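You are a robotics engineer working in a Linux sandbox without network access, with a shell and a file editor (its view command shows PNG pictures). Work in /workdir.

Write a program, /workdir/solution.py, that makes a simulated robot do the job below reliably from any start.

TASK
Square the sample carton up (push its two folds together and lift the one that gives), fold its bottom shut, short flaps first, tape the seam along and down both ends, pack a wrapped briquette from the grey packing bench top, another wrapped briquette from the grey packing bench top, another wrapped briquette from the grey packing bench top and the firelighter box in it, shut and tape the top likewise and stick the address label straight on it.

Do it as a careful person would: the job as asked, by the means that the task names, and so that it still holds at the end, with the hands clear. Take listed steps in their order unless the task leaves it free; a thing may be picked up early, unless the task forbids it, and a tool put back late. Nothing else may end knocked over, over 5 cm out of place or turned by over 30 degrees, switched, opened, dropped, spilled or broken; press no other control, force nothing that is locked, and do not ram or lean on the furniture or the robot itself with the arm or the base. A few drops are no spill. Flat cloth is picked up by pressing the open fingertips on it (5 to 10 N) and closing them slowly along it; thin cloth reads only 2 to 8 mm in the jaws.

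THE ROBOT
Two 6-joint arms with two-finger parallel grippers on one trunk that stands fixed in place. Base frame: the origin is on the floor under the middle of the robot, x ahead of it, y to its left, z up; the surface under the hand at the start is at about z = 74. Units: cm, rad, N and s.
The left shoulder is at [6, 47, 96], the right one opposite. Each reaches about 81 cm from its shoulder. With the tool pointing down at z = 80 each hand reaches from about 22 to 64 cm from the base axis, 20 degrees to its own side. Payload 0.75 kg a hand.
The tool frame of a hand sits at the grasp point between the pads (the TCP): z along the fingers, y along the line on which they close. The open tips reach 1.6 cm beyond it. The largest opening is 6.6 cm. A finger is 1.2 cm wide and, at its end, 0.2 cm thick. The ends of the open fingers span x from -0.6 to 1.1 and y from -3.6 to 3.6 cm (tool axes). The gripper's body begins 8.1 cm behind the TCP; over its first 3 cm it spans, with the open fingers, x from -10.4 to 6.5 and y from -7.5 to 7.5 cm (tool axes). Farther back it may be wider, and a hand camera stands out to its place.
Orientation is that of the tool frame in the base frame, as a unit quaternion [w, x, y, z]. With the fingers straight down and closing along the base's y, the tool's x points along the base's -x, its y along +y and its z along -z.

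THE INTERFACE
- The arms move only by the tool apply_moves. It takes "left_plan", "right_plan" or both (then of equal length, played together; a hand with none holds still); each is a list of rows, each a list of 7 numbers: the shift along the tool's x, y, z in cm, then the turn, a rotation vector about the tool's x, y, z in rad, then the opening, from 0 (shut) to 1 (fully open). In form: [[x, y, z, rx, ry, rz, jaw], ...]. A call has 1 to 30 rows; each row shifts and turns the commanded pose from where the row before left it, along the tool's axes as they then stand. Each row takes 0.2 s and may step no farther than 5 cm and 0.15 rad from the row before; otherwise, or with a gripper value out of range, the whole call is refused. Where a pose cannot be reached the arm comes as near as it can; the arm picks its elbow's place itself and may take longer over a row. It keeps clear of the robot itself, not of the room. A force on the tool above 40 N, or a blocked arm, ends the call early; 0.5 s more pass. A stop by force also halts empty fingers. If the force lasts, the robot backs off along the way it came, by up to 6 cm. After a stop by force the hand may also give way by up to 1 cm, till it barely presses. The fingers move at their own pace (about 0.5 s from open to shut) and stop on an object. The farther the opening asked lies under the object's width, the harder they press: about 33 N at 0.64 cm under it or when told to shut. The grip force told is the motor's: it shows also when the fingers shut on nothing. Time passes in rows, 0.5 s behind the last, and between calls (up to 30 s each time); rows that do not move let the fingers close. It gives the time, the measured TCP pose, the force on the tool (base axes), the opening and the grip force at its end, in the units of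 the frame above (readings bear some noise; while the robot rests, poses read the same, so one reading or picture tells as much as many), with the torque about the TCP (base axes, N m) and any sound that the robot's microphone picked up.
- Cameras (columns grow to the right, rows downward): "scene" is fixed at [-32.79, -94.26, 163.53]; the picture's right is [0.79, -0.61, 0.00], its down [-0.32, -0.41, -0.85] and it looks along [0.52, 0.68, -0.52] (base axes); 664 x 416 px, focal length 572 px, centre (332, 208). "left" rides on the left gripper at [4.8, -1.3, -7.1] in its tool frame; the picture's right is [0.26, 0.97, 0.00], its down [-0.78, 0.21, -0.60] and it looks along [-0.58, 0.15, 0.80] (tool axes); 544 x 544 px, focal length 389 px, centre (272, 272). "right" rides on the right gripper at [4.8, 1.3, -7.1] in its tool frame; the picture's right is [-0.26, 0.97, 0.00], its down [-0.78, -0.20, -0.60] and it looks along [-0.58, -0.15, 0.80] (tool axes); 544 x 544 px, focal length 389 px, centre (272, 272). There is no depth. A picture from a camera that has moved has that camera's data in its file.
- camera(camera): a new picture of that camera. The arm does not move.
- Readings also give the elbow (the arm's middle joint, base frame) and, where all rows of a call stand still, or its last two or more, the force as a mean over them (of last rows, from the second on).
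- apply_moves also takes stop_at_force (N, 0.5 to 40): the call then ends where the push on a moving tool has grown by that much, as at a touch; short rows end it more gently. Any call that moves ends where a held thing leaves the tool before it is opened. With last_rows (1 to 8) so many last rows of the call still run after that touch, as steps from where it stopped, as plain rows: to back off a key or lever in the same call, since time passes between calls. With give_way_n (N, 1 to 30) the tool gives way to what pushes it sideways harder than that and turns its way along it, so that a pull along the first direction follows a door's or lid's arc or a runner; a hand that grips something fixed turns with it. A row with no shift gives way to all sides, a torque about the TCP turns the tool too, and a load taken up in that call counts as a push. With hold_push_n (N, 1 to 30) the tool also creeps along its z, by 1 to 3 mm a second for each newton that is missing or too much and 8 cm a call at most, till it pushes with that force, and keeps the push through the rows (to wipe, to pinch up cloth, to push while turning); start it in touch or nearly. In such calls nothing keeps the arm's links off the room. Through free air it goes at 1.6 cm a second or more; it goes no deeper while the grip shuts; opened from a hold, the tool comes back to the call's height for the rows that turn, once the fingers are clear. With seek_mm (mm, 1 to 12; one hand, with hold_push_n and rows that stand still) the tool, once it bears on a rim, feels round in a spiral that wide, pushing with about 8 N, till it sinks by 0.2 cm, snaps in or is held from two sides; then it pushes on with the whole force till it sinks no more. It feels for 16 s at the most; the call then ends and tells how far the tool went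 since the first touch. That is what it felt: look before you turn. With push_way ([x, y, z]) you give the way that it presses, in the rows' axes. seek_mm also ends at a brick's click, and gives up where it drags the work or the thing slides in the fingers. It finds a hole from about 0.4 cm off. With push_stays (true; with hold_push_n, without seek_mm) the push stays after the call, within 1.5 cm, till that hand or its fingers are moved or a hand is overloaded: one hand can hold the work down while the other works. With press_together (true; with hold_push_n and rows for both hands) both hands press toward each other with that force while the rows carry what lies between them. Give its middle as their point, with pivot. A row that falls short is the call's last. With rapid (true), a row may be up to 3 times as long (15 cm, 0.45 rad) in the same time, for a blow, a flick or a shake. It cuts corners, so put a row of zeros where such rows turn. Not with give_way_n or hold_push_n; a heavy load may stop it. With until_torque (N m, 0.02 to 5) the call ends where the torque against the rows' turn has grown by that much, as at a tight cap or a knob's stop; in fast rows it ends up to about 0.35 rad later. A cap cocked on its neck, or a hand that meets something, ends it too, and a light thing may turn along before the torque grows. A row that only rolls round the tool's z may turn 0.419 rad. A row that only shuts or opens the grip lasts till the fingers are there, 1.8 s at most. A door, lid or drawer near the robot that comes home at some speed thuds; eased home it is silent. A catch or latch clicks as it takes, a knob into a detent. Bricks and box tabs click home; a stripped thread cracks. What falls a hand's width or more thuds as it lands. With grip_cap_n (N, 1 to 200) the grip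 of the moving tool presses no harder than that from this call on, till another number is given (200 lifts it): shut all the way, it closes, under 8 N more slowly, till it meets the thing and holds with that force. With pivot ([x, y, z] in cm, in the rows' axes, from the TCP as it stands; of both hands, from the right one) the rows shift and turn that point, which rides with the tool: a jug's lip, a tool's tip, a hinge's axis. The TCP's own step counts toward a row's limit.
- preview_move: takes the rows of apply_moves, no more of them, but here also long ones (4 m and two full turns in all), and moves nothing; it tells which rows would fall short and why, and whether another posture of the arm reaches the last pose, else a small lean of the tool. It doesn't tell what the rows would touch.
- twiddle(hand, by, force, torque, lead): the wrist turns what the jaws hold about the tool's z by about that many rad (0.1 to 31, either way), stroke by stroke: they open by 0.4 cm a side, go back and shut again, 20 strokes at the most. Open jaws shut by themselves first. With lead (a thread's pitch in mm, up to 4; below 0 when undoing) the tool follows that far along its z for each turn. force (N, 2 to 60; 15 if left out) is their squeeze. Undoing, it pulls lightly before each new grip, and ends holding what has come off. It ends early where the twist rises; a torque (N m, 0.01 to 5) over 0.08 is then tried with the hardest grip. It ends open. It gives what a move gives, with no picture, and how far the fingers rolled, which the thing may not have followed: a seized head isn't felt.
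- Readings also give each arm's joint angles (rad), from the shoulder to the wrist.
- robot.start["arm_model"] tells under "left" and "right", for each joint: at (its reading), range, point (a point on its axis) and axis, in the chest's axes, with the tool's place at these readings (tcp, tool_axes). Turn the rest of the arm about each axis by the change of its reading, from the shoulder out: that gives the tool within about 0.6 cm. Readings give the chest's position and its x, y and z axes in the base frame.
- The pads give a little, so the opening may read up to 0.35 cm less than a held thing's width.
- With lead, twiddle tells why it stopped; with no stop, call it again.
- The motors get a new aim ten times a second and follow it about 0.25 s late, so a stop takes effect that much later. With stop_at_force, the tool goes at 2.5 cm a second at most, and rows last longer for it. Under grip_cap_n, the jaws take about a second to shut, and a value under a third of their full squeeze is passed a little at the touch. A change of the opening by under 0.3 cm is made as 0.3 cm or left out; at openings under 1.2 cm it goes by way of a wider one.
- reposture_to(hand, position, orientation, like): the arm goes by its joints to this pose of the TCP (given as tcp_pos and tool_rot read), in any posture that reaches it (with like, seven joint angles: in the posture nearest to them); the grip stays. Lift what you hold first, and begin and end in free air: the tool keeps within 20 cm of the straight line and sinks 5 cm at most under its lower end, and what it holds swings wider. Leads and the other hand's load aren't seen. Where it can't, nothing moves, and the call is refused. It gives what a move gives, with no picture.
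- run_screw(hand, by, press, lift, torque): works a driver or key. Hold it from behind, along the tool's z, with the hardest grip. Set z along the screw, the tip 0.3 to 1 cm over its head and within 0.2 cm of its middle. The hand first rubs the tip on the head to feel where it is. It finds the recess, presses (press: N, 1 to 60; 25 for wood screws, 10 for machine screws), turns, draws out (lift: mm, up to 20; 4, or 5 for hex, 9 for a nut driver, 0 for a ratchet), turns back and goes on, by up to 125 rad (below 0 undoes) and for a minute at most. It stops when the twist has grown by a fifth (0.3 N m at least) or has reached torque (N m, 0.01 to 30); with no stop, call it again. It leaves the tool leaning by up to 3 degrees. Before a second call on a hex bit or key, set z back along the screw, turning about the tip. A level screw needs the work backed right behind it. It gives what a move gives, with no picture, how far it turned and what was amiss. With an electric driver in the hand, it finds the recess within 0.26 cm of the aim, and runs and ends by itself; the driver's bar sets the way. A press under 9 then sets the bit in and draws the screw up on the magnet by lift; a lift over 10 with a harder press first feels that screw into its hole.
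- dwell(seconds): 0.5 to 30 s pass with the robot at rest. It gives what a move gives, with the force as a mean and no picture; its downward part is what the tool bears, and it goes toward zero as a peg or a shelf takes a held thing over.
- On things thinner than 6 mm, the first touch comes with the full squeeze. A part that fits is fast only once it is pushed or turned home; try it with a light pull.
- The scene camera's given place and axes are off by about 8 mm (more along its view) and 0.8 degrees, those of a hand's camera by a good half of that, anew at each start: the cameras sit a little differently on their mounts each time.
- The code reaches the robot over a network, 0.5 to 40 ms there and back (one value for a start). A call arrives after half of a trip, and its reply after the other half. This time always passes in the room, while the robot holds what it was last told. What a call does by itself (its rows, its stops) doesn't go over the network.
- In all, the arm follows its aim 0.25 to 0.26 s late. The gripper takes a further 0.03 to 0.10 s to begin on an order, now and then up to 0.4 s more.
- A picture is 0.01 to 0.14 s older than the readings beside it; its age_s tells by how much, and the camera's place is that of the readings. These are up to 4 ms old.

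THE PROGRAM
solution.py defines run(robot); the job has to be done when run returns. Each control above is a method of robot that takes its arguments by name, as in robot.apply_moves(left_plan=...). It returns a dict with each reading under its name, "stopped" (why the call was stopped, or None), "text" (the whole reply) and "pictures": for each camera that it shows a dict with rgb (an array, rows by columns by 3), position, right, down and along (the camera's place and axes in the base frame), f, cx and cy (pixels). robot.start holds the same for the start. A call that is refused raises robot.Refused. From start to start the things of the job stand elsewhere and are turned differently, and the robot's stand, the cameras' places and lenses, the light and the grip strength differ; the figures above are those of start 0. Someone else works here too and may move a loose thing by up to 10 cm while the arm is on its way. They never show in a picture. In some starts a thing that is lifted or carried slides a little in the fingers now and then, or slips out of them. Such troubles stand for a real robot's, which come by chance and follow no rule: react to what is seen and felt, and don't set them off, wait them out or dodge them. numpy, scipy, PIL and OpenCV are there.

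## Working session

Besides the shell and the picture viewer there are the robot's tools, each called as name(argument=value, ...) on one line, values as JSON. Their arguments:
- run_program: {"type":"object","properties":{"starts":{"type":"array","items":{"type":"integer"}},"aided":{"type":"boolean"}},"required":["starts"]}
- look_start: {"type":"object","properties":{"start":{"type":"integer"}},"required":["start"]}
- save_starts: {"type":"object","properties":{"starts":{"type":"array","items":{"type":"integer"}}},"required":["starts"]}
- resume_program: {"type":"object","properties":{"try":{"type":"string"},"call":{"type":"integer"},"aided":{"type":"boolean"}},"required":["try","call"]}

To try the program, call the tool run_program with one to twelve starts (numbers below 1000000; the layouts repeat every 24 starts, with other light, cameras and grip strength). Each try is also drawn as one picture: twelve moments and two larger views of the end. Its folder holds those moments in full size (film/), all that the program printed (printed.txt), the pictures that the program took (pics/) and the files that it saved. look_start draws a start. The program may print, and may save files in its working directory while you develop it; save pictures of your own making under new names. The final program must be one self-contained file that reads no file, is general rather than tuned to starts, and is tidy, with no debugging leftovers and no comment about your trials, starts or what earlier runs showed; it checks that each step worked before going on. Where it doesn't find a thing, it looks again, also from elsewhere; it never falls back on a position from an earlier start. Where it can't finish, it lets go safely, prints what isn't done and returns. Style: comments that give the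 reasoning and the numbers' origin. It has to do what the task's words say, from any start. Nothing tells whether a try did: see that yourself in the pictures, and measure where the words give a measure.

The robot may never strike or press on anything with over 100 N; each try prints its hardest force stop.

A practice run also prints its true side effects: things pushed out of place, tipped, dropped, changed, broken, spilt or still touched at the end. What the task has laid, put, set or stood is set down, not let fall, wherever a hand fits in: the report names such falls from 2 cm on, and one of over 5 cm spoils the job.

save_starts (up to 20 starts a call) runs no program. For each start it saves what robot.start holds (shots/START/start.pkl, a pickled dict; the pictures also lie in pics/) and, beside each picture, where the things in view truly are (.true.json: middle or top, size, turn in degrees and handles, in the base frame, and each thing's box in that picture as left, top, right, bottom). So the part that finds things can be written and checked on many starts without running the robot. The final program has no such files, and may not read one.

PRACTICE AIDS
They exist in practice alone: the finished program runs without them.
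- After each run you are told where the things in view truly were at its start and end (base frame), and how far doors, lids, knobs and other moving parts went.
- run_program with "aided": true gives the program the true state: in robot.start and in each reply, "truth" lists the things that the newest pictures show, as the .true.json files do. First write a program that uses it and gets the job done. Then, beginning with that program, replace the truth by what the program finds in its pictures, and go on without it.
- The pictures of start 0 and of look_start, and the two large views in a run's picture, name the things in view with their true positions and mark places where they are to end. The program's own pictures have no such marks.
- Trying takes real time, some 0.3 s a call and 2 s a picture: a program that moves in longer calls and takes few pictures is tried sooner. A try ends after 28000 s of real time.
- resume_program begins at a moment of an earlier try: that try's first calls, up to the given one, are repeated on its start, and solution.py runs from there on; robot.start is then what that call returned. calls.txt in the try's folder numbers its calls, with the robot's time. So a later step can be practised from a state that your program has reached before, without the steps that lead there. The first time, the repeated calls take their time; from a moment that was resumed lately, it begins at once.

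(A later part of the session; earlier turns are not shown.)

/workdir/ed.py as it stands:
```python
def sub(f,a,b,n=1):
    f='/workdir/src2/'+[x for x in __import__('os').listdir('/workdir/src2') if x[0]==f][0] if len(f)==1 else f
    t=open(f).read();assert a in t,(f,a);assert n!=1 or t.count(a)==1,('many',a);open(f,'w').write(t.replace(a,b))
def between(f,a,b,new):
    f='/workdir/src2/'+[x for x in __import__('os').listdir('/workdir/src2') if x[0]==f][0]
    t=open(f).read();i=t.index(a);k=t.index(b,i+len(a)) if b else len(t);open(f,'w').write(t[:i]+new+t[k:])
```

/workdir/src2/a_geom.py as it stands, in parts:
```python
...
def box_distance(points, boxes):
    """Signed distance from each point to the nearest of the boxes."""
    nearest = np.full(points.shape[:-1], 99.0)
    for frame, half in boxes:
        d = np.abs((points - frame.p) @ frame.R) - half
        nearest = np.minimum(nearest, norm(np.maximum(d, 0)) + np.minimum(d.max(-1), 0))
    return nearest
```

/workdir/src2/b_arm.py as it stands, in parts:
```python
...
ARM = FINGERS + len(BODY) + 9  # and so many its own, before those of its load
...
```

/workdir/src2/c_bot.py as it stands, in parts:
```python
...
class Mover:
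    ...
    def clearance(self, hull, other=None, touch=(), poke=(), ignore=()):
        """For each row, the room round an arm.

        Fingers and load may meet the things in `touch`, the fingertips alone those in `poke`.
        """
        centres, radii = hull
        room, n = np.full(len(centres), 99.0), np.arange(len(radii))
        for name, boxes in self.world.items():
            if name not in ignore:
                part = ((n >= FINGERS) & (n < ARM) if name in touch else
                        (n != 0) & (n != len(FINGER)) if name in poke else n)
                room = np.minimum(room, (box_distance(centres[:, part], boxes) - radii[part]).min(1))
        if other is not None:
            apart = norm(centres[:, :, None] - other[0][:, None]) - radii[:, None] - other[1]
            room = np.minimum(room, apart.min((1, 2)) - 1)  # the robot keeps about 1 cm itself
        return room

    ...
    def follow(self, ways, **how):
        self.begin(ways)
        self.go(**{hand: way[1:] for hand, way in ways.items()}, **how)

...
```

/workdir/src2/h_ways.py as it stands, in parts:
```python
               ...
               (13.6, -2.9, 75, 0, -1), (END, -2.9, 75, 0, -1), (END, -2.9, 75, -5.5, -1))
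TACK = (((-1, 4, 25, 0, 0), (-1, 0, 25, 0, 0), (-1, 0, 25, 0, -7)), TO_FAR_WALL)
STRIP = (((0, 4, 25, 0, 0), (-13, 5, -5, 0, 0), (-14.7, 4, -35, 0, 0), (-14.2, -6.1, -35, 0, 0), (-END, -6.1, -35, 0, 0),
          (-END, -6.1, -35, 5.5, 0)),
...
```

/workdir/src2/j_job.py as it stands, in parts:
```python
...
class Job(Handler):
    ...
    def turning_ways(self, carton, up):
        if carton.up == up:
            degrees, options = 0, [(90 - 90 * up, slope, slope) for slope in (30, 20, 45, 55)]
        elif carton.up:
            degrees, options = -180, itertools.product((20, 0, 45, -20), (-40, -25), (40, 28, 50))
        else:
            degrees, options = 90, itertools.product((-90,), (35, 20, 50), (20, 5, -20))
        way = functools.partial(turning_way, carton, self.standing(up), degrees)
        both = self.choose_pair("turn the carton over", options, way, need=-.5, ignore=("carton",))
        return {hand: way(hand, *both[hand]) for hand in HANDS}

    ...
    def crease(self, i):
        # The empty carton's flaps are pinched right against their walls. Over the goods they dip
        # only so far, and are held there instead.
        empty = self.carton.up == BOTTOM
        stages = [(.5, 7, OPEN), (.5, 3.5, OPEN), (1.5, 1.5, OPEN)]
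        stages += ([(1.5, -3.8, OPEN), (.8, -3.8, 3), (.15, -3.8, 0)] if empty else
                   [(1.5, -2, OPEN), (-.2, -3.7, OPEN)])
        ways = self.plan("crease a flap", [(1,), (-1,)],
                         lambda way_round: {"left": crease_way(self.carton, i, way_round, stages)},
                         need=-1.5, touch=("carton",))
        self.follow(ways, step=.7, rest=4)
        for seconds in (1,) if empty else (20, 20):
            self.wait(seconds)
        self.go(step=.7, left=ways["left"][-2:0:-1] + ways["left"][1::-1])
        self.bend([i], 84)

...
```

```bash
cd /workdir; cat src2/f_find.py src2/g_look.py
```

```text
def flat_carton(x, y, degrees):
    return Carton(Pose((x, y, BENCH + .56), axes(heading(degrees - 90), y=Z)), 2)


def find_flat_carton(views):
    # The carton is always laid out across the bench, with its top flaps away from the packer.
    score, p, b = search([(from_above(views, "card", BENCH + 1), patch(18.5, 12.65, 2.5))],
                         range(30, 151, 3))
    if score < .45:
        raise Trouble("the flat carton is not to be seen")
    return vec(p[0], p[1], b)


def calibrate(arms, views, guess):
    """Fit both arms' errors, and the flat carton's place, to the carton's outlines.

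    The spreads are those that the task gives for the cameras' mounts; those of the joints and
    shoulders are what such fits find.
    """
    spread = np.r_[np.radians([1, .3, .3, 3, 1.5, 2.5]), .5, .5, .25, [.006] * 3, [.5] * 3]

    def shape(numbers):
        for arm, own in zip(arms, numbers[3:].reshape(-1, 15)):
            arm.offset, arm.shift = own[:6], own[6:9]
            arm.camera = Pose(arm.mount.p + own[12:], rot(own[9:12]) @ arm.mount.R)
        for view in views:
            view.place()
        return [corners_of(box) for box in flat_carton(*numbers[:3]).panels()]

    numbers, share, _ = fit(views, shape, "warm", np.r_[guess, np.zeros(15 * len(arms))],
                            np.r_[3, 3, 6, np.tile(spread, len(arms))],
                            (60, 45, 30, 20, 12, 8, 5, 4))
    if share < .6:
        shape(0 * numbers)
        raise Trouble("the pictures of the flat carton do not agree")
    for view in views:
        view.mask()
    return flat_carton(*numbers[:3])


def fit_carton(views, guess):
    """The carton's place, skew and upper flaps, from a near guess; and the share of outline found."""
    def carton(numbers):
        new = guess.moved(vec(*numbers[:2], 0), numbers[2]).skewed(guess.skew + numbers[3])
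        if new.up:
            new.flaps[new.up] += numbers[4:]
        return new

    loose = np.where(guess.flaps[guess.up or TOP] == 90, .1, (15, 8, 15, 8))  # 90 is held shut
    skew = .1 if guess.skew < 3 or guess.up == TOP else 3 if guess.up else 10
    numbers, share, _ = fit(views, lambda n: [corners_of(box) for box in carton(n).panels()], "warm",
                            np.zeros(8), np.r_[2, 2, 8, skew, loose])
    numbers[4:] *= loose > 1
    return carton(numbers), share


def swing_flaps(views, guess):
    """Swing each upper flap to where the carton covers most card and least else in the views."""
    carton = copy.deepcopy(guess)
    worths = [view.free * (view.kind("card") - 3 * view.kind("pale")) for view in views]

    def worth(i, degrees):
        carton.flaps[carton.up][i] = degrees
        solids = [corners_of(box) for box in carton.panels()]
        # A flap in full view sweeps some 300 pixels a degree; a hidden one stays as guessed.
        return (sum(each[view.covered(solids) > 0].sum() for view, each in zip(views, worths))
                - 40 * abs(degrees - guess.flaps[carton.up][i]))

    for i in (0, 2, 1, 3, 0, 2) if carton.up else ():
        angles = [guess.flaps[carton.up][i], *range(-60 if i % 2 == 0 else -12, 85, 6)]
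        carton.flaps[carton.up][i] = max(angles, key=functools.partial(worth, i))
    return carton


def place_carton(views, guess):
    """Shift and turn a guess, by up to 14 cm and 40 degrees, till most of it looks like card."""
    shifts = vec(*itertools.product(np.arange(-14, 15), np.arange(-14, 15), [0]))
    best = -1, guess
    for degrees in range(-40, 41, 5):
        points = guess.moved(0, degrees).points()[None] + shifts[:, None]
        seen = [view.sample("warm", view.project(points)) for view in views]
        score = sum(np.where(free, value, .8).mean(1) for value, free in seen)
        if score.max() > best[0]:
            best = score.max(), guess.moved(shifts[score.argmax()], degrees)
    return best[1]


class Kind:
    """How a kind of thing is found, and the room it takes, in its own frame at height z.

    marks: (colour, height, pattern) for the search; solids, colour: for the fit of its outline;
    boxes: pairs of opposite corners, while it lies; spheres, width: while it is in the jaws.
    """

    def __init__(self, z, marks, bearings, solids, colour, boxes=(), spheres=(), width=0.0):
        self.z, self.marks, self.bearings = z, marks, bearings
        self.solids, self.colour, self.boxes = solids, colour, boxes
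        self.spheres, self.width = vec(*spheres), width

    def blocks(self, pose):
        return [block(pose, *corners) for corners in self.boxes]

    def refine(self, views, p, degrees):
        views = sorted(views, key=lambda view: not view.sees(p) or norm(view.pose.p - p) / 999)[:4]
        numbers, share, _ = fit(views, lambda n: [flat(n, n[2], self.z) @ s for s in self.solids],
                                self.colour, vec(p[0], p[1], degrees), vec(1, 1, 8), (12, 8, 5, 4))
        return flat(numbers, numbers[2], self.z), share

    def find(self, views, allowed):
        layers = [(from_above(views, colour, z), pattern) for colour, z, pattern in self.marks]
        for _ in range(4):
            score, p, degrees = search(layers, self.bearings, allowed)
            if score < .36:
                break
            pose, share = self.refine(views, p + self.z * Z, degrees)
            if share > .25 and score + share > .8:
                return pose
            allowed = allowed & (norm(MAP - p) > 4)
        return None


def brick(low, high):
    return corners_of(block(Pose(), low, high))


BRIQUETTE = Kind(BENCH + 1.9, [("card", 76.4, patch(4.6, 1.6, 1.5)), ("solid", 76, patch(6, 1.9, 1.5))],
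                 range(0, 180, 10),
                 [np.vstack([r * RING[:, ::-1] + u * X
                             for u, r in ((-5.9, 1.4), (-4.7, 1.9), (4.7, 1.9), (5.9, 1.4))])],
                 "solid", [((-6, -1.9, -1.9), (6, 1.9, 1.9))],
                 [(u, 0, 0, 1.9) for u in np.linspace(-4.1, 4.1, 4)], 3.64)
# The box has a dark stripe down one side of its top, which looks like shade; the rest is fitted.
FIRELIGHTERS = Kind(BENCH + 1.5, [("orange", 77, patch(4.5, 1.7, 1.5, (0, .8))), ("printed", 77, patch(4.5, 2.5, 2))],
                    range(0, 360, 10),
                    [vec(*[(u, v, w) for u in (-4.5, 4.5)
                           for v, w in ((-.95, 1.5), (2.5, 1.5), (2.5, -1.5), (.6, -1.5))])],
                    "orange", [((-4.5, -2.5, -1.5), (4.5, 2.5, 1.5))],
                    [(u, v, 0, 1.5) for u in (-3, -1, 1, 3) for v in (-1, 1)], 4.92)
# The gun lies on its side: x runs from the handle's middle to the head, y toward the tape roll.
TAPE_GUN = Kind(BENCH + 2.9, [("red", 78, patch(6.3, 1.1, 1.5, (.3, 0))),
                              ("red", 79.3, patch(0, 0, 1.5, (13.2, 2.5), 3.75))],
                range(-180, 180, 6),
                [brick((-5.75, -.95, -1.55), (7, .95, 1.55)), 3.63 * RING + vec(12.95, 2.7, 2.4)],
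                "red", [((-6, -1.2, -2), (8, 1.2, 2)), ((7.8, -3, -2.9), (18.6, 7.8, 2.9)),
                        ((17, -4.9, -2.9), (24.3, 2, 2.6))],
                [*[(u, 0, 0, 2.3) for u in (-4, -1, 2)],
                 *[(13.3 + 2.6 * u, 2.4 + 2.6 * v, 0, 3.6) for u, v, _ in RING[::3]],
                 *[(u, v, w, 1.4) for u, v in ((23, -3.6), (21, -1.5), (19.5, -3)) for w in (-1.6, 1.6)]],
                2.16)
# The label lies on its dark feeder, and its -x end stands out over the feeder's front.
LABEL = Kind(BENCH + 7.5, [("light", 81.5, patch(5.7, 3.8, 2))], range(-85, 86, 6),
             [brick((-5.7, -3.8, -.02), (5.7, 3.8, 0))],
             "light", [((-3.5, -6, -7.5), (8.5, 6, 0)), ((-5.7, -3.8, -.3), (0, 3.8, .1))],
             [(u, v, w, 2) for u, w in ((-1.5, -1.5), (3, -4.5)) for v in (-2, 2)])
STUCK_LABEL = Kind(BENCH + 2 * LID, [("pale", BENCH + 2 * LID, patch(5.7, 3.8, 1))], range(0, 180, 6),
                   LABEL.solids, "pale")
GOODS = ["first briquette", "second briquette", "third briquette", "firelighter box"]
KINDS = {"tape gun": TAPE_GUN, "label": LABEL, GOODS[3]: FIRELIGHTERS,
         **dict.fromkeys(GOODS[:3], BRIQUETTE)}


def fit_held_gun(view, tool, in_hand):
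    """The gun's pose in the tool frame, from the outline of its tape roll, roller and handle.

    Between the pads it can slide and turn in their plane, and twist a little.
    """
    def pose(numbers):
        return Pose((numbers[0], 0, numbers[1]), about(Z, numbers[3]) @ about(Y, numbers[2])) @ in_hand

    tape = np.vstack([radius * RING + vec(u, v, w) for w in (-2.4, 2.4)
                      for radius, u, v in ((5.5, 12.95, 2.7), (1.15, 23.1, -3.7))])
    numbers, share, _ = fit([view], lambda n: [tool @ pose(n) @ s for s in (tape, TAPE_GUN.solids[0])],
                            "warm", np.zeros(4), vec(.7, .5, 6, 3), (40, 24, 16, 10, 6, 4))
    if share < .35:
        raise Trouble("the tape gun does not sit in the hand as it should")
    return pose(numbers)


def taped(views, lid):
    """Whether tape lies over the whole seam, and from its ends at least 3.5 cm down the walls.

    Its gloss can wash out its colour, so it is only asked to look warmer than the card beside it.
    """
    faces = [(Z, np.outer(np.linspace(-10, 10, 20), X))]
    faces += [(side * X, side * (LENGTH / 2 + BOARD) * X - np.outer(np.linspace(1.2, 3.5, 6), Z))
              for side in (-1, 1)]
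    across = vec(-.9, -.3, .3, .9, -6, -5, 5, 6)[:, None, None] * Y
    for normal, line in faces:
        points, found = lid @ (line + across), np.zeros(len(line), bool)
        for view in views:
            warmth, free = view.sample("warmth", view.project(points))
            if unit(view.pose.p - points[0, 0]) @ lid.R @ normal > .15 and free[4:].any():
                found |= free[:4].all(0) & (warmth[:4].mean(0) > np.median(warmth[4:][free[4:]]) + .15)
        if found.mean() < .8:
            return False
    return True


def away_from(boxes, distance, z=BENCH + 1):
    """The cells of the map that are at least so far from the boxes."""
    return box_distance(MAP + z * Z, boxes) > distance


def find_room(views):
    """The bench's front edge, the map's cells where things may lie, and the fixed things."""
    # A wooden bench with other work adjoins on the right, and a wall 119 cm to the left of that.
    wood = np.median(from_above(views, "warm", BENCH, 1)[36:90], axis=0) > .5
    right = MAP[0, np.argmin(np.convolve(wood, np.ones(20))[19:] > 0), 1]
    along = MAP[0, :, 1] - right
    light = from_above(views, "light", BENCH, 0)
    rise = np.roll(light, -2, axis=0) - np.roll(light, 2, axis=0)
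    edge = np.median(rise[20:52, abs(along - 50) < 50], axis=1)  # the floor before it is dark
    front = MAP[20 + edge.argmax(), 0, 0] + .5 if edge.max() > .3 else 18.0
    # The leaflet is 42 cm wide and leans back by 28 degrees from a bright, straight foot.
    _, p, degrees = search([(ramp(rise, .1, .3), patch(.8, 21, 2))], range(-16, 17, 2),
                           (abs(MAP[..., 0] - front - 41) < 14) & (abs(along - 65) < 35))
    foot = flat(p, degrees)
    usable = (abs(along - 60) < 58) & away_from([block(foot, (0, -30, 0), (50, 30, 9))], 1.5)
    return front, usable, {
        "leaflet": [block(foot @ Pose(R=about(Y, 28)), (0, -22, 0), (16, 22, 30.5))],
        "room": [block(Pose(), (0, -150, 0), (150, right - 2, 90)),
                 block(Pose(), (-50, right + 118, 0), (150, 150, 250)),
                 block(Pose(), (front + 59, -150, 0), (150, 150, 250))]}


# ----------------------------------------------------------------------------------------------
# Looking for the things
# ----------------------------------------------------------------------------------------------

def camera_pose(picture):
    return Pose(picture["position"], axes(picture["along"], x=picture["right"]))


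class Looker(Mover):
    def __init__(self, robot):
        super().__init__(robot)
        self.things = {}  # the poses of the loose things on the bench
        self.front = self.usable = None  # the bench's front edge, and its free part on the map
        self.carton = None
        self.carton_was = []  # what else the carton may be like, if the last move of it failed

    def shoot(self, hand):
        arm, other = self.arms[hand], OTHER[hand]
        picture = self.robot.camera(camera=hand)["pictures"][hand]
        # The picture's own pose is newer than the last move's readings.
        read = camera_pose(picture) @ arm.mount.inv()
        q = Arm(hand).solve(read.p[None], read.R[None], self.joints(hand)[3])[0]
        return View(picture, arm, q, self.opening(hand), self.hull(other, self.joints(other)))

    def viewpoint(self, hand, at, eye, roll):
        """The open hand's pose that shows `at` above the picture's middle, clear of the fingers."""
        arm = self.arms[hand]
        sight = axes(arm.camera.z - .2 * arm.camera.y, x=X)
        R = axes(at - eye, x=unit(arm.shoulder - eye) - Z) @ about(Z, roll) @ sight.T
        return {hand: [Aim(placed(R, arm.camera.p, eye), OPEN)]}

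    def look(self, hand, at, eye):
        """A picture of a place from `eye`, or from as near to that as there is room."""
        easy = vec(28, 25 * self.arms[hand].side, 114)

        def way(part, roll):
            return self.viewpoint(hand, at, eye + part * (easy - eye), roll)

        options = itertools.product((0, .15, .3, .5, .75, 1), (0, 35, -35, 70, -70))
        self.begin(way(*self.choose("look", options, way, enough=2.5)))
        self.wait(.5)
        return self.shoot(hand)

    def overview(self, x=37):
        """Pictures of the whole bench from above."""
        return [self.look(hand, vec(x, y, BENCH), vec(x - 9, eye, 115))
                for hand, y, eye in (("left", 62, 53), ("left", 34, 35), ("left", 8, 14),
                                     ("right", 0, -7), ("right", -20, -24), ("right", -40, -41))]

    def circle(self, hand, at):
        """Pictures of a place from seven postures that differ as much as the room allows."""
        postures, chosen, views = [], [self.arms[hand].q], []
        self.park(OTHER[hand])
        for eye in self.random.uniform((19, -30, 98), (55, 60, 122), (600, 3)):
            if 27 < norm(eye - at) < 55 and unit(eye - at)[2] > .5:
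                room, paths = self.rate(self.viewpoint(hand, at, eye, self.random.uniform(-150, 150)), 3)
                postures += list(paths[hand]) if room > 3 else []
        for _ in range(min(7, len(postures))):
            apart = norm((np.array(postures)[:, None] - chosen) * vec(2, 2, 2, 1, 1.5, .6))
            chosen.append(postures[apart.min(1).argmax()])
        del chosen[0]
        while chosen:
            with contextlib.suppress(Trouble):  # one posture less does no harm
                self.travel(hand, chosen.pop(norm(chosen - self.arms[hand].q).argmin()))
                self.wait(.5)
                views.append(self.shoot(hand))
        return views

    def survey(self):
        """Calibrate the arms on the flat carton, and find everything."""
        # Till more is known, keep above all that may stand on the bench and before the leaflet.
        self.world["room"] = [block(Pose(), (x, y, 0), (150, 150, z)) for x, y, z in
                              ((0, -150, 88), (56, -150, 102), (75, -150, 200), (-50, 68, 200))]
        for hand in HANDS:
            if self.arms[hand].mount is None:
                mount = self.where(hand).inv() @ camera_pose(self.robot.start["pictures"][hand])
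                self.arms[hand].mount = self.arms[hand].camera = mount
        for hand in HANDS:
            self.settle(hand)
        self.park("right")
        views = self.overview(37 + self.random.uniform(-2, 2))
        for arm in self.arms.values():  # the bench makes up the bluer half of these pictures
            tones = np.hstack([view.tones()[:2, view.free > 0] for view in views if view.arm is arm])
            arm.cast = np.median(tones[:, tones[0] < np.median(tones[0])], axis=1)
        guess = find_flat_carton(views)
        for hand in HANDS[::-1]:
            views += self.circle(hand, vec(guess[0], guess[1], BENCH))
        self.note_carton(calibrate(list(self.arms.values()), views, guess))
        self.front, self.usable, fixed = find_room(views)
        self.world.update(fixed)
        for name in KINDS:
            self.note(name, KINDS[name].find(views, self.free_cells(name)))
        for name in KINDS:
            if name not in self.things:
                self.seek(name)

    def note(self, name, pose):
        """Record where a thing lies on the bench, or with None that it is not there."""
        self.things.pop(name, None)
        self.world.pop(name, None)
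        if pose is not None:
            self.things[name], self.world[name] = pose, KINDS[name].blocks(pose)

    def note_carton(self, carton, *instead):
        self.carton, self.carton_was, self.world["carton"] = carton, list(instead), carton.panels()

    def boxes(self, *but):
        return [box for name, boxes in self.world.items() if name not in ("bench", *but) for box in boxes]

    def free_cells(self, name, distance=1.5):
        return self.usable & away_from(self.boxes(name), distance)

    def seek(self, name):
        """Look for a thing all over the bench, then from other places."""
        for x in (40, 32):
            self.note(name, KINDS[name].find(self.overview(x), self.free_cells(name)))
            if name in self.things:
                return
        raise Trouble(f"the {name} is not to be seen")

    def see(self, name, hand):
        """Look at a thing again: it may have rolled, or someone may have moved it."""
        for height, radius in ((27, 13), (41, 24)) if name in self.things else ():
            p = self.things[name].p
            view = self.look(hand, p, p + height * Z + 8 * unit(self.arms[hand].shoulder - p))
            pose = KINDS[name].find([view], self.free_cells(name) & (norm((MAP - p)[..., :2]) < radius))
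            if pose is not None:
                return self.note(name, pose)
        return self.seek(name)

    def see_carton(self):
        """Look at the carton from both ends, and from higher up if it is not as expected."""
        lid, views, guesses = self.carton.lid, [], [self.carton] + self.carton_was
        busy = [hand for hand, arm in self.arms.items() if len(arm.load) or arm.push.any()]

        def refit(guess):
            return fit_carton(views, swing_flaps(views, fit_carton(views, guess)[0]))

        for eyes in (((-28, -6, 17), (24, 11, 19)), ((-26, 4, 30), (8, 14, 34))):
            views += [self.look(hand, self.carton.pose.p, lid @ eye + 12 * (self.carton.skew < 9) * Z)
                      for hand, eye in zip(HANDS[::-1], eyes) if hand not in busy]
            for view in views:  # the wooden bench has the colour of card
                view.leave_out_right_of(MAP[self.usable, 1].min())
            fits = [refit(guess) for guess in guesses]
            if max(share for _, share in fits) < .7:
                fits += [refit(place_carton(views, guess)) for guess in guesses]
            carton, share = max(fits, key=lambda found: found[1])
            if share > (.7 if len(views) < 3 else .5):
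                self.note_carton(carton)
                return views
        raise Trouble("the carton is not to be made out")
```

```bash
cd /workdir; cat src2/e_view.py; cat sim.py; cat exp/dv.py
```

```text
# ----------------------------------------------------------------------------------------------
# Pictures: colour classes, a coarse search from above, and a fine fit of outlines
# ----------------------------------------------------------------------------------------------

# Corners of a finger as its own camera sees it (tool frame, y outward from the pad).
FINGER_OUTLINE = vec((-.4, 0, 1.7), (.9, 0, 1.7), (.9, .4, 1.7), (3.2, .4, -4.3), (3.2, 3, -4.3),
                     (3.2, 4.5, -7), (-3, 4.5, -9), (-3, .3, -4.3), (-3, .3, -9), (3, .3, -7.5))
RING = np.array([heading(a) for a in range(0, 360, 20)])


def ramp(value, low, high):
    return np.clip((value - low) / (high - low), 0, 1)


def blurred(picture):
    return cv2.GaussianBlur(picture, (0, 0), 2.5)


# Colour classes, from the logarithms of red over blue (warm), of red over green (red) and of the
# brightness (light), each counted from the grey bench's. Ratios do not change with shade or
# exposure. Warm and red measure 0.55 and 0.2 on card, 1.3 and 0.45 on tape, 1.7 and 0.75 on the
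# firelighter box, 1.1 and 1.0 on the gun's plastic.
COLOURS = {
    "warmth": lambda warm, red, light: warm + red,
    "warm": lambda warm, red, light: ramp(warm, .2, .42),
    "pale": lambda warm, red, light: ramp(warm, .42, .2),
    "card": lambda warm, red, light: ramp(warm, .2, .42) * ramp(warm, 1.1, .85),
    "orange": lambda warm, red, light: ramp(warm, .8, 1.05) * ramp(warm - red, .3, .5),
    "red": lambda warm, red, light: ramp(red, .3, .7) * ramp(warm - red, .65, .35),
    "solid": lambda warm, red, light: np.minimum(ramp(warm, .15, .45) + ramp(light, .1, -1.5), 1),
    "printed": lambda warm, red, light: ramp(blurred(abs(light - blurred(light))), .02, .08),
    "light": lambda warm, red, light: np.clip(light, -1, 1.2),
}


class View:
    """A picture from a hand's camera, and which part of it the robot itself leaves free."""

    def __init__(self, picture, arm, q, gap, other):
        self.arm, self.q, self.gap, self.other = arm, q, gap, other
        self.f, self.centre = picture["f"], vec(picture["cx"], picture["cy"]) - .5
        self.rgb = cv2.GaussianBlur(picture["rgb"].astype(np.float32), (0, 0), .7)
        self.kinds = {}
        self.place()
        self.mask()

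    def place(self):
        self.pose = self.arm.tool(self.q) @ self.arm.camera

    def mask(self, load=True):
        parts = [self.arm.tool(self.q) @ ((FINGER_OUTLINE + self.gap / 2 * Y) * vec(1, side, 1))
                 for side in (1, -1)]
        for centre, radius in zip(self.other[0][0, :None if load else ARM], self.other[1] + .6):
            if (centre - self.pose.p) @ self.pose.z > radius + .5:
                parts.append(Pose(centre, axes(centre - self.pose.p, self.pose.x)) @ (radius * RING))
        self.free = 1 - cv2.dilate(self.covered(parts), np.ones((17, 17), np.uint8))

    def leave_out_right_of(self, y):
        """Mask the rays that pass over a line across the bench."""
        rows, columns = np.indices(self.free.shape)
        rays = np.dstack([columns - self.centre[0], rows - self.centre[1], 0 * rows + self.f])
        self.free[rays @ (np.cross(X, vec(0, y, BENCH) - self.pose.p) @ self.pose.R) < 0] = 0

    def project(self, points):
        local = (points - self.pose.p) @ self.pose.R
        return self.centre + self.f * local[..., :2] / np.maximum(local[..., 2:], .5)

    def sees(self, point):
        column, row = self.project(point).astype(int)
        return 0 <= min(row, column) and max(row, column) < len(self.free) and self.free[row, column]

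    def tones(self):
        red, green, blue = np.log(self.rgb + 6).transpose(2, 0, 1)  # 6 tames the grain in the dark
        return np.array([red - blue, red - green, green])

    def kind(self, colour):
        if colour not in self.kinds:
            warm, red, light = self.tones()
            light -= np.median(light[self.free > 0])  # the cameras expose each picture anew
            self.kinds[colour] = np.float32(
                COLOURS[colour](warm - self.arm.cast[0], red - self.arm.cast[1], light))
        return self.kinds[colour]

    def sample(self, colour, pixels):
        """The colour class at a 2-d array of pixels, and whether they are free."""
        pixels = np.float32(pixels)
        return (cv2.remap(self.kind(colour), pixels, None, cv2.INTER_LINEAR),
                cv2.remap(self.free, pixels, None, cv2.INTER_NEAREST) > 0)

    def covered(self, solids):
        """The pixels that convex solids cover."""
        pixels = np.zeros(self.rgb.shape[:2], np.uint8)
        for solid in solids:
            cv2.fillConvexPoly(pixels, cv2.convexHull(np.int32(self.project(solid).round())), 1)
        return pixels

    def outline(self, solids, colour, reach):
        """Look, within `reach` pixels of the outline of convex solids, for where a colour ends.

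        Gives points of the outline as mixes of the solids' corners, their outward normals, the
        edge's place along these, and the number of points at which it was looked for.
        """
        corners, first, mixes, normals = self.project(np.vstack(solids)), 0, [], []
        for solid in solids:
            own = np.float32(corners[first:first + len(solid)])
            a = first + cv2.convexHull(own, returnPoints=False)[:, 0]
            b, first = np.roll(a, -1), first + len(solid)
            if ((solid - self.pose.p) @ self.pose.z).min() > 1:
                ends = np.r_[0, np.cumsum(norm(corners[b] - corners[a]))]
                k, t = np.divmod(np.interp(np.arange(4, ends[-1], 8), ends, range(len(ends))), 1)
                a, b, pick = a[k.astype(int)], b[k.astype(int)], np.eye(len(corners))
                mixes += list(pick[a] + t[:, None] * (pick[b] - pick[a]))
                normals += list(unit(corners[b] - corners[a])[:, ::-1] * (1, -1))
        mixes, normals = np.array(mixes + [np.zeros(len(corners))]), vec(*normals, (0, 0))
        steps = np.arange(-reach - 3, reach + 3.1, .5)
        lines = (mixes @ corners)[:, None] + steps[:, None] * normals[:, None]
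        value, free = self.sample(colour, lines)
        inside = cv2.remap(self.covered(solids), np.float32(lines), None, cv2.INTER_NEAREST)
        sought = (free[:, abs(steps) <= 3].all(1) & ~inside[:, abs(steps - 4) <= 2].any(1)
                  & ((mixes @ np.vstack(solids))[:, 0] > 18.5))  # the robot's plate hides the rest
        drop = -gaussian_filter1d(value, 2, order=1) * minimum_filter1d(free, 13)
        best = (drop * (1 - .4 * abs(steps) / reach)).argmax(1)
        found = sought & (drop.max(1) > .06)  # a sharp, full step drops by 0.2
        places = (lines[np.arange(len(best)), best] * normals).sum(1)
        return mixes[found], normals[found], places[found], sought.sum()


def fit(views, shape, colour, guess, spread, reaches=(24, 16, 10, 6, 4)):
    """Fit the numbers of shape(numbers), a list of convex solids, to its outlines in the views.

    Gauss-Newton with Cauchy weights; `spread` tells how far each number may be from its guess.
    Also gives the share of the outline that was found in place, and the numbers' uncertainty.
    """
    moved, each = np.zeros(len(guess)), np.eye(len(guess))
    for reach in reaches:
        solids = shape(guess + moved * spread)
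        edges = [view.outline(solids, colour, reach) for view in views]

        def misses(change):
            corners = np.vstack(shape(guess + (moved + change) * spread))
            return np.concatenate([(view.project(mixes @ corners) * normals).sum(1) - places
                                   for view, (mixes, normals, places, _) in zip(views, edges)])

        miss, step = misses(0), 0 * moved
        slopes = np.column_stack([(misses(.01 * e) - miss) / .01 for e in each])
        for width in np.linspace(reach, reach / 5, 8):
            # Neighbouring points err alike, so each counts as good to a few pixels only.
            weighted = slopes.T / (1 + ((miss + slopes @ step) / width) ** 2) / (1 + reach / 3) ** 2
            spreads = np.linalg.inv(weighted @ slopes + each)
            step = -spreads @ (weighted @ miss + moved)
        moved = moved + step
    share = (abs(misses(0)) < 2).sum() / (10 + sum(edge[3] for edge in edges))
    return guess + moved * spread, share, spread * np.sqrt(np.diag(spreads))


# The bench as a map with cells of 0.5 cm.
CELL = .5
MAP = np.stack(np.meshgrid(np.arange(10, 85, CELL), np.arange(-70, 95, CELL), 0, indexing="ij"),
               -1)[:, :, 0]


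def from_above(views, colour, z, unseen=.25):
    """The map of a colour class at height z, each cell mainly from the nearest camera."""
    total, weight = unseen * 1e-9, 1e-9
    for view in views:
        value, free = view.sample(colour, view.project(MAP + z * Z))
        near = free * (MAP[..., 0] > 18) * (30 / norm(MAP + z * Z - view.pose.p)) ** 12
        total, weight = total + near * value, weight + near
    return np.float32(total / weight)


def search(layers, bearings, allowed=1.0):
    """Where a pattern fits best. Gives its score (1 at most), place and bearing.

    Each layer is a map and a pattern(u, v), which is 1 where the map should be high, -1 where
    it should be low and else 0, in the thing's own axes.
    """
    u, v = np.meshgrid(*[np.arange(-26, 26.1, CELL)] * 2, indexing="ij")
    best = (-9, MAP[0, 0], 0)
    for b in bearings:
        score = 0
        for plan, pattern in layers:
            signs = pattern(u * cos(b) + v * sin(b), v * cos(b) - u * sin(b))
            kernel = (signs > 0) / (signs > 0).sum() - (signs < 0) / (signs < 0).sum()
            score = score + cv2.filter2D(plan, -1, np.float32(kernel)) * allowed / len(layers)
        if score.max() > best[0]:
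            best = score.max(), MAP[np.unravel_index(score.argmax(), score.shape)], b
    return best


def patch(half_u, half_v, rim, at=(0, 0), rounded=0.0):
    """The pattern of a rectangle, grown by `rounded`, within a rim of another colour."""
    def pattern(u, v):
        out = np.hypot(np.maximum(abs(u - at[0]) - half_u, 0), np.maximum(abs(v - at[1]) - half_v, 0))
        return 2 * (out <= rounded) - (out < rounded + rim)
    return pattern


def corners_of(box):
    return box[0] @ (box[1] * vec(*itertools.product((-1, 1), repeat=3)))
# ideal-robot, ideal-perception dry run of the plans: sim.py START...
exec(open('/workdir/d2.py').read())
import os,time
def world(st):
    f=f'/workdir/tmp/w{st}.pkl'
    if not os.path.exists(f):
        V,T,B,F,x=calviews(62,st);r=Fake();r.start=load(62,st)['log'][-1][2];j=Job(r);j.arms={v.arm.hand:v.arm for v in V}
        j.note_carton(flat_carton(*x));j.front,j.usable,fx=find_room(V);j.world.update(fx)
        for n in KINDS: j.note(n,KINDS[n].find(V,j.free_cells(n)))
        pickle.dump((r.start,plain({k:v for k,v in j.__dict__.items() if k not in('robot','reply')})),open(f,'wb'))
    return pickle.load(open(f,'rb'))
class R:
    class Refused(Exception): pass
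    n=0;states={}
    def any(s,**kw):
        o=dict(s.start);o['stopped']=None;s.n+=1
        for h,a in j.arms.items():
            o[h+'_joint angles']=np.insert(a.q,2,0);o[h+'_finger_gap']=KINDS[j.held[h][0]].width if h in j.held else a.gap
            for row in kw.get(h+'_plan',[]): assert np.linalg.norm(row[:3])<=5 and np.linalg.norm(row[3:6])<=.15 and 0<=row[6]<=1,row
        return o
    apply_moves=dwell=reposture_to=any
class Ideal(Job):
    def shoot(s,hand): return type("V",(),dict(mask=lambda *a,**k:0,leave_out_right_of=lambda *a:0))()
    def see(s,name,hand): p=s.things[name].p;s.look(hand,p,p+27*Z+8*unit(s.arms[hand].shoulder-p))
    def see_carton(s): return Looker.see_carton(s)
    def attempt(s,what,step,*a):
        t=time.time()
        try: step(*a)
        except Trouble as e: print('FAIL',what,e,reason(e));return False
        if time.time()-t>8: print('   slow',what,round(time.time()-t))
        return True
    def drag(s,g): a=s.carton.pose;super().drag(g);b=s.carton.pose;print('   drag',fl([*a.p[:2],bearing(a.x)]),fl([*b.p[:2],bearing(b.x)]))
    def shift(s,n,*a): p=s.things[n].p;super().shift(n,*a);P=s.things[n];print('   shift',n[:5],fl(p[:2]),fl([*P.p[:2],bearing(P.x)]))
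    def choose_spot(s): super().choose_spot();print('   spot',f1([*s.spot.p[:2],bearing(s.spot.x)]))
swing_flaps=lambda v,g:g;fit_carton=lambda v,g:(g,1);fit_held_gun=lambda v,t,g:g;taped=lambda *a:True
Kind.refine=lambda s,v,p,d:(flat(p,d,s.z),1)
STUCK_LABEL.find=lambda *a:j.carton.lid@flat((0,3),0,0)
ALLWHY=int(os.environ.get('W',0));Ideal.loud=int(os.environ.get('L',0));UPTO=int(os.environ.get('U',99))
for st in sys.argv[1:]:
    print('#### start',st);r=R();r.start,S=world(int(st));j=Ideal(r);j.__dict__.update(unplain(S));j.k=1;main(j)
NAMES=('front','left','back','right')
def truecarton(T,old=None):
    sk=[T[k]['now'] if k!='back wall' else 180-T[k]['now'] for k in('left wall','right wall','back wall') if k in T]
    C=Carton(Pose(),np.mean(sk) if sk else old.skew if old else 90);A=[];B=[];DA=[];DB=[]
    for i,k in enumerate(NAMES):
        f=C.wall(i)[0];w=T.get(k+' wall' if i else 'sample carton')
        if w: A.append(f.p-.15*f.y);B.append(w['centre'])
        if w and i: DA.append(-Z);DB.append(w['axis'])
        for e,n in((BOTTOM,'bottom'),(TOP,'top')):
            t=T.get(f'{k} {n} flap');C.flaps[e][i]=t['now'] if t else np.nan
            if t: g=C.flap(e,i);A+=[g.p-.15*f.y,g.p-.15*f.y+3.8*g.z];B+=[t['pivot'],t['centre']];DA.append(-g.x);DB.append(t['axis'])
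    A=np.array(A);B=np.array(B,float)
    R=Rotation.align_vectors(np.vstack([B-B.mean(0),5*np.array(DB)]),np.vstack([A-A.mean(0),5*np.array(DA)]))[0].as_matrix()
    C.pose=Pose(B.mean(0)-R@A.mean(0),R);return C
def why(j,ways,touch=(),ignore=(),poke=()):
    rows=interpolate({h:j.aims(h,w) for h,w in ways.items()},2.5,.2);H={};out='';paths=j.rate(ways,99)[1]
    for h,(P,R,g,_) in rows.items():
        Q=paths[h];low=JOINT_LOW.copy();low[2]=ELBOW_OFFSET+.3;m=np.minimum(Q-low,JOINT_HIGH-Q);k=np.unravel_index(m.argmin(),m.shape)
        out+=f' {h[0]}/{len(Q)}:'+(f' joint{k[1]} r{k[0]} {20*m.min():.1f};' if m.min()<.05 else '')+(f' wrist {wrist_room(Q):.1f};' if wrist_room(Q)<1 else '');c,r=H[h]=j.hull(h,Q,g)
        for n,b in j.world.items():
            if n in ignore: continue
            d=box_distance(c,b)-r
            if n in touch: d[:,:FINGERS]=99;d[:,FINGERS+len(BODY)+9:]=99
            if n in poke: d[:,[0,len(FINGER)]]=99
            k=np.unravel_index(d.argmin(),d.shape)
            if d.min()<1: out+=f' {n} r{k[0]} s{k[1]} {d.min():.1f};'
    if len(H)==2:
        (c,r),(c2,r2)=H['left'],H['right'];d=norm(c[:,:,None]-c2[:,None])-r[:,None]-r2-1;k=np.unravel_index(d.argmin(),d.shape)
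        if d.min()<1: out+=f' apart {[int(v) for v in k]} {d.min():.1f}'
    return out
ALLWHY=0
def reason(e):
    tb=e.__traceback__;o=' <'
    while tb:
        f=tb.tb_frame;o+=f' {f.f_code.co_name}';L=f.f_locals
        if f.f_code.co_name=='go' and 'Q' in L and 'cannot reach' in str(e):
            Q=L['Q'];low=JOINT_LOW.copy();low[2]=ELBOW_OFFSET+.1;m=np.minimum(Q-low,JOINT_HIGH-Q);k=np.unravel_index(m.argmin(),m.shape);o+=f' joint{k[1]}={Q[k]:.2f} r{k[0]}/{len(Q)}'
        if f.f_code.co_name=='roll': o+=str(L['track'][-1])
        tb=tb.tb_next
    return o+'>'
def fl(v): return '['+' '.join('%.0f'%x for x in v)+']'
def f1(v): return '['+' '.join('%.1f'%x for x in v)+']'
class Job(Job):
    k=0;loud=1
    def shoot(s,hand):
        v=super().shoot(hand);s.robot.acc={**s.robot.__dict__.get('acc',{}),**s.robot.fresh};return v
    def choose(s,what,options,make,*a,**kw):
        options=list(options);kinds={k:v for k,v in kw.items() if k in('touch','poke','ignore')};quiet=what=='look' or GOODS[0] in kw.get('ignore',())
        try: o=super().choose(what,options,make,*a,**kw)
        except Trouble:
            if ALLWHY and what!='look':
                for o in options[:ALLWHY]: print('     ',[x for x in o if not isinstance(x,Aim)],why(s,make(*o),**kinds))
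            if not quiet and options: o=max(options,key=lambda o:s.rate(make(*o),**kinds)[0]);print('  NO ROOM',what,[x for x in o if not isinstance(x,Aim)],why(s,make(*o),**kinds))
            raise
        r=0 if quiet else s.rate(make(*o),**kinds)[0]
        if not quiet and (s.loud>1 or s.loud and r<-.3): print('  ',what,[x for x in o if not isinstance(x,Aim)],'%.1f'%r,why(s,make(*o),**kinds))
        return o
    def attempt(s,what,step,*a):
        def wrapped(*a):
            try: return step(*a)
            except (Trouble,s.robot.Refused) as e: print('  !!',f'#{s.robot.n}',reason(e));raise
        return super().attempt(what,wrapped,*a)
    def see_carton(s):
        s.robot.acc={}
        try: return super().see_carton()
        finally:
            C=s.carton;t=''
            if any('flap' in k for k in s.robot.acc):
                T=truecarton(s.robot.acc,C);t='err '+f1([*(C.pose.p-T.pose.p),bearing(C.pose.x)-bearing(T.pose.x)])+' true %.0f '%T.skew+fl(T.flaps[C.up or 1])+(' TILT %.2f'%T.pose.z[2] if .02<abs(T.pose.z[2])<.999 else '')
            if s.loud: print(f'  #{s.robot.n} carton',f1([*C.pose.p[:2],bearing(C.pose.x)]),'%.0f'%C.skew,fl(C.flaps[C.up or 1]),'sh %.2f'%LAST[0],t)
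    def see(s,name,hand):
        super().see(name,hand);P=s.things[name];key={'tape gun':'red tape gun','label':'address label'}.get(name,name if 'box' in name else 'wrapped briquette')
        T=[t for t in (s.robot.pics[-1]['truth'] or []) if t['name']==key] if s.robot.pics else [];e=''
        if T: t=min(T,key=lambda t:norm(P.p-t['centre']));e='err '+f1([*(P.p-t.get('handles',[t['centre']])[0])[:2],(bearing(P.x)-t['yaw']+45)%90-45])
        if s.loud: print(f'  #{s.robot.n} {name}',f1([*P.p[:2],bearing(P.x)]),e)
LAST=[0]
_fc=fit_carton
def fit_carton(v,g):
    r=_fc(v,g);k=id(v[-1]);LAST[:]=[max(r[1],LAST[0]) if LAST[-1] is v[-1] else r[1],v[-1]];return r
_fg=fit_held_gun
def fit_held_gun(v,t,g):
    r=_fg(v,t,g);N=GUN_HOLD.pose.inv();print('   in hand',f1(r@GUN_ROLLER-N@GUN_ROLLER),f1(np.degrees(rotvec(r.R@N.R.T))));return r
UPTO=99;VERB=()
def main(j):
    S=j.steps()
    while j.k<min(len(S),UPTO):
        s=j.robot;s.verbose=j.k in VERB;s.states[s.n]=plain({k:v for k,v in j.__dict__.items() if k not in('robot','reply')})
        if j.loud: print(f'== {j.k} {S[j.k][0]} @{s.n} t={j.reply["t"]}')
        if not j.attempt(*S[j.k]): print('GAVE UP');return
        j.k+=1
    j.attempt('finish',j.finish)
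    print('END',j.robot.n,j.reply['t'])
def trace(j,lid,tag=''):
    s=j.robot;s.camera(camera='scene');T=s.fresh;o=f'#{s.n} {tag}'
    t=T.get('red tape gun')
    if t and 'left' in j.held:
        W=j.where('left');a,b=W.inv()@t['handles'][0],W.inv()@t['centre'];N=GUN_HOLD.pose.inv()
        R=Rotation.align_vectors([b-a],[N.R@vec(9.34,1.7,0)])[0].as_matrix();G=lid.inv()@W@Pose(a,R@N.R)
        o+=' roller '+f1(G@GUN_ROLLER-1.15*Z)+' tilt %.0f'%np.degrees(np.arctan2(-G.x[0],-G.x[2]))+' inh '+f1(np.degrees(rotvec(R)))
    if any('flap' in k for k in T):
        C=truecarton(T,j.carton);o+=' C '+f1([*(lid.inv()@C.lid.p),bearing(C.pose.x)-bearing(lid.x)])+fl(C.flaps[C.up or 1])
    print(o,'F',fl(np.array(j.reply['left_ft_force'])@lid.R),'g%.2f'%j.opening('left'),j.heard)
def traced(cls):
    class T(cls):
        def go(s,step=2.,turn=.1,rest=0,**w):
            if s.k in TRACE and list(w)==['left'] and 'left' in s.held and s.arms['right'].push.any() and isinstance(w['left'],list):
                heard='';lid=s.carton.lid
                for a in w['left']:
                    super().go(step,turn,rest,left=[a]);heard+=s.heard;G=lid.inv()@a.pose@s.held['left'][1].pose.inv()
                    trace(s,lid,f1((G@GUN_ROLLER-1.15*Z)[::2])+fl((a.push[:3]@lid.R)[::2]))
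                s.heard=heard
            else: super().go(step,turn,rest,**w)
    return T
TRACE=();Job=traced(Job)
```

```bash
cd /workdir; cat > tmp/e1.py <<'EOF'
exec(open('/workdir/ed.py').read())
sub('j','need=-1.5, touch=("carton",))\n        self.follow(ways, step=.7, rest=4)','need=-.5, ignore=("carton",))\n        self.follow(ways, step=.7, rest=4)')
sub('c','''                room = np.minimum(room, (box_distance(centres[:, part], boxes) - radii[part]).min(1))
''','''                wide = radii + 1.7 * (name == "robot") * (n < ARM)  # it keeps that far from itself
                room = np.minimum(room, (box_distance(centres[:, part], boxes) - wide[part]).min(1))
''')
sub('h','TACK = (((-1, 4, 25, 0, 0),','TACK = (((8, 3.5, 35, 0, 0), (-1, 4, 25, 0, 0),')
sub('h','STRIP = (((0, 4, 25, 0, 0),','STRIP = (((8, 3.5, 35, 0, 0), (0, 4, 25, 0, 0),')
EOF
python3 tmp/e1.py; cat > simall <<'EOF'
(./py sim.py 24 25 26 27 28 53 30 31 56 33 58 > tmp/o1 2>&1 &  ./py sim.py 59 60 61 39 64 65 67 44 69 70 71 > tmp/o2 2>&1; wait); cat tmp/o1 tmp/o2 | grep -Ev "\] \[30 (0|-1|-2) "
EOF
cat py; head -20 d2.py; ./m; time bash simall
```

```text
#!/bin/bash
PYTHONPATH=/workdir:$PYTHONPATH OMP_NUM_THREADS=1 OPENBLAS_NUM_THREADS=1 exec python3 "$@"
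import glob,pickle,sys,json
from PIL import Image,ImageDraw
for _f in sorted(glob.glob('/workdir/src2/*.py'))+['/workdir/exp/dv.py']: exec(compile(open(_f).read(),_f,'exec'))
def load(run,st='*'):
    return pickle.load(open(glob.glob(f'/workdir/runs/{int(run):03d}_start{st}')[0]+'/log.pkl','rb'))
def sheet(ims,cols,name='a.png',scale=1.,labels=None):
    ims=[cv2.resize(np.ascontiguousarray(i),None,fx=scale,fy=scale,interpolation=cv2.INTER_AREA if scale<1 else cv2.INTER_CUBIC) for i in ims]
    h=max(i.shape[0] for i in ims);w=max(i.shape[1] for i in ims);S=np.zeros((h*-(-len(ims)//cols),w*cols,3),np.uint8)
    for k,i in enumerate(ims):
        if i.ndim==2: i=np.dstack([i]*3)
        if labels: cv2.putText(i,str(labels[k]),(3,14),0,.5,(0,255,0),1)
        S[k//cols*h:k//cols*h+i.shape[0],k%cols*w:k%cols*w+i.shape[1]]=i
    Image.fromarray(S).save('/workdir/tmp/'+name)
class Fake:
    class Refused(Exception): pass
def jobat(run,call,st='*'):
    L=load(run,st);r=Fake();r.start=[x[2] for x in L['log'] if x[0]<=call][-1]
    j=object.__new__(globals().get('Job',Mover));Mover.__init__(j,r);j.__dict__.update(unplain(L['states'][call]));return j
def mkviews(run,st,j=None,sel=None):
    L=load(run,st);V=[]
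#### start 24
   spot [35.0 25.0 66.0]
   shift first [38 6] [32 -10 0]
FAIL make room the right arm finds no clear way  < attempt make_room clear shift shift put follow begin travel route>
GAVE UP
#### start 25
   spot [36.0 22.0 69.0]
   shift first [34 -4] [37 -19 0]
   drag [34 23 52] [35 20 52]
   drag [35 20 52] [37 22 67]
END 542 135.8
#### start 26
   spot [37.0 20.0 66.0]
   shift third [26 -6] [25 -31 120]
   drag [37 16 55] [37 16 67]
FAIL lay the label on there is no room to take the label  < attempt label choose choose>
GAVE UP
#### start 27
   spot [36.0 19.0 69.0]
   shift third [26 -3] [30 -34 30]
   drag [40 23 102] [37 20 88]
END 532 125.5
#### start 28
   spot [34.0 19.0 72.0]
   drag [36 19 61] [36 20 74]
END 522 131.8
#### start 53
   spot [36.0 21.0 72.0]
   shift third [27 -2] [26 -8 -30]
   drag [33 21 102] [36 20 81]
END 524 122.7
#### start 30
   spot [34.0 17.0 72.0]
   shift third [26 -8] [25 -36 120]
   drag [32 14 127] [36 12 88]
   shift secon [26 -18] [28 -1 -60]
   shift first [34 -30] [28 -1 -60]
   shift third [25 -36] [28 -1 120]
   shift firel [37 -38] [28 -1 -60]
END 531 141.3
#### start 31
   spot [36.0 23.0 66.0]
   shift secon [34 7] [52 -13 0]
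   shift third [34 16] [34 84 30]
   drag [54 33 107] [32 35 107]
   drag [32 35 107] [35 28 88]
   shift first [42 -4] [32 0 -30]
   shift secon [52 -13] [32 0 -30]
   shift firel [40 -16] [32 0 -30]
END 542 114.9
#### start 56
   spot [37.0 20.0 66.0]
   shift third [27 -3] [52 -22 180]
   drag [43 19 90] [37 20 74]
   slow make room 13
END 537 124.9
#### start 33
   spot [34.0 26.0 72.0]
FAIL make room there is no place to square the carton  < attempt make_room squaring_route>
GAVE UP
#### start 58
   spot [36.0 19.0 69.0]
   drag [34 14 90] [34 14 81]
END 524 137.0
#### start 59
   spot [34.0 23.0 72.0]
   drag [35 24 90] [35 24 81]
END 503 125.9
#### start 60
   spot [34.0 21.0 72.0]
   shift third [25 -3] [40 -22 -60]
   drag [37 20 54] [35 20 54]
   drag [35 20 54] [37 22 67]
FAIL lay the label on there is no room to take the label  < attempt label choose choose>
GAVE UP
#### start 61
   spot [37.0 20.0 66.0]
FAIL turn the carton over and open its top the right arm cannot reach along its way  < attempt open_top stand go go joint5=3.10 r10/56>
GAVE UP
#### start 39
   spot [34.0 25.0 72.0]
FAIL make room there is no room to move the third briquette  < attempt make_room clear shift shift>
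GAVE UP
#### start 64
   spot [34.0 23.0 72.0]
   drag [39 25 86] [37 26 81]
END 514 117.4
#### start 65
   spot [36.0 22.0 72.0]
FAIL make room there is no place to square the carton  < attempt make_room squaring_route>
GAVE UP
#### start 67
   spot [36.0 19.0 69.0]
   shift secon [28 -7] [26 -26 -30]
END 528 130.9
#### start 44
   spot [34.0 19.0 72.0]
   shift first [28 -4] [42 -24 30]
   drag [31 22 64] [35 20 74]
END 538 140.3
#### start 69
   spot [35.0 23.0 69.0]
   shift secon [40 6] [36 -1 0]
   shift third [33 14] [60 30 -60]
   drag [38 37 86] [38 32 86]
   drag [38 32 86] [37 28 81]
   shift first [41 -14] [32 0 -30]
   shift firel [49 -3] [32 0 150]
FAIL lay the label on there is no room to take the label  < attempt label choose choose>
GAVE UP
#### start 70
   spot [34.0 25.0 72.0]
   drag [34 29 90] [35 30 74]
   slow make room 8
  NO ROOM turn the carton over [(20, -40, 40), (-20, -40, 28)]  l/38: r/38: robot r37 s17 0.5; third briquette r32 s26 -0.7;
FAIL turn the carton over and open its top there is no room to turn the carton over  < attempt open_top stand turning_ways choose_pair choose choose>
GAVE UP
#### start 71
   spot [34.0 23.0 72.0]
   drag [34 24 90] [35 24 74]
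END 516 124.5
real	2m7.764s
user	3m56.353s
sys	0m0.536s
```

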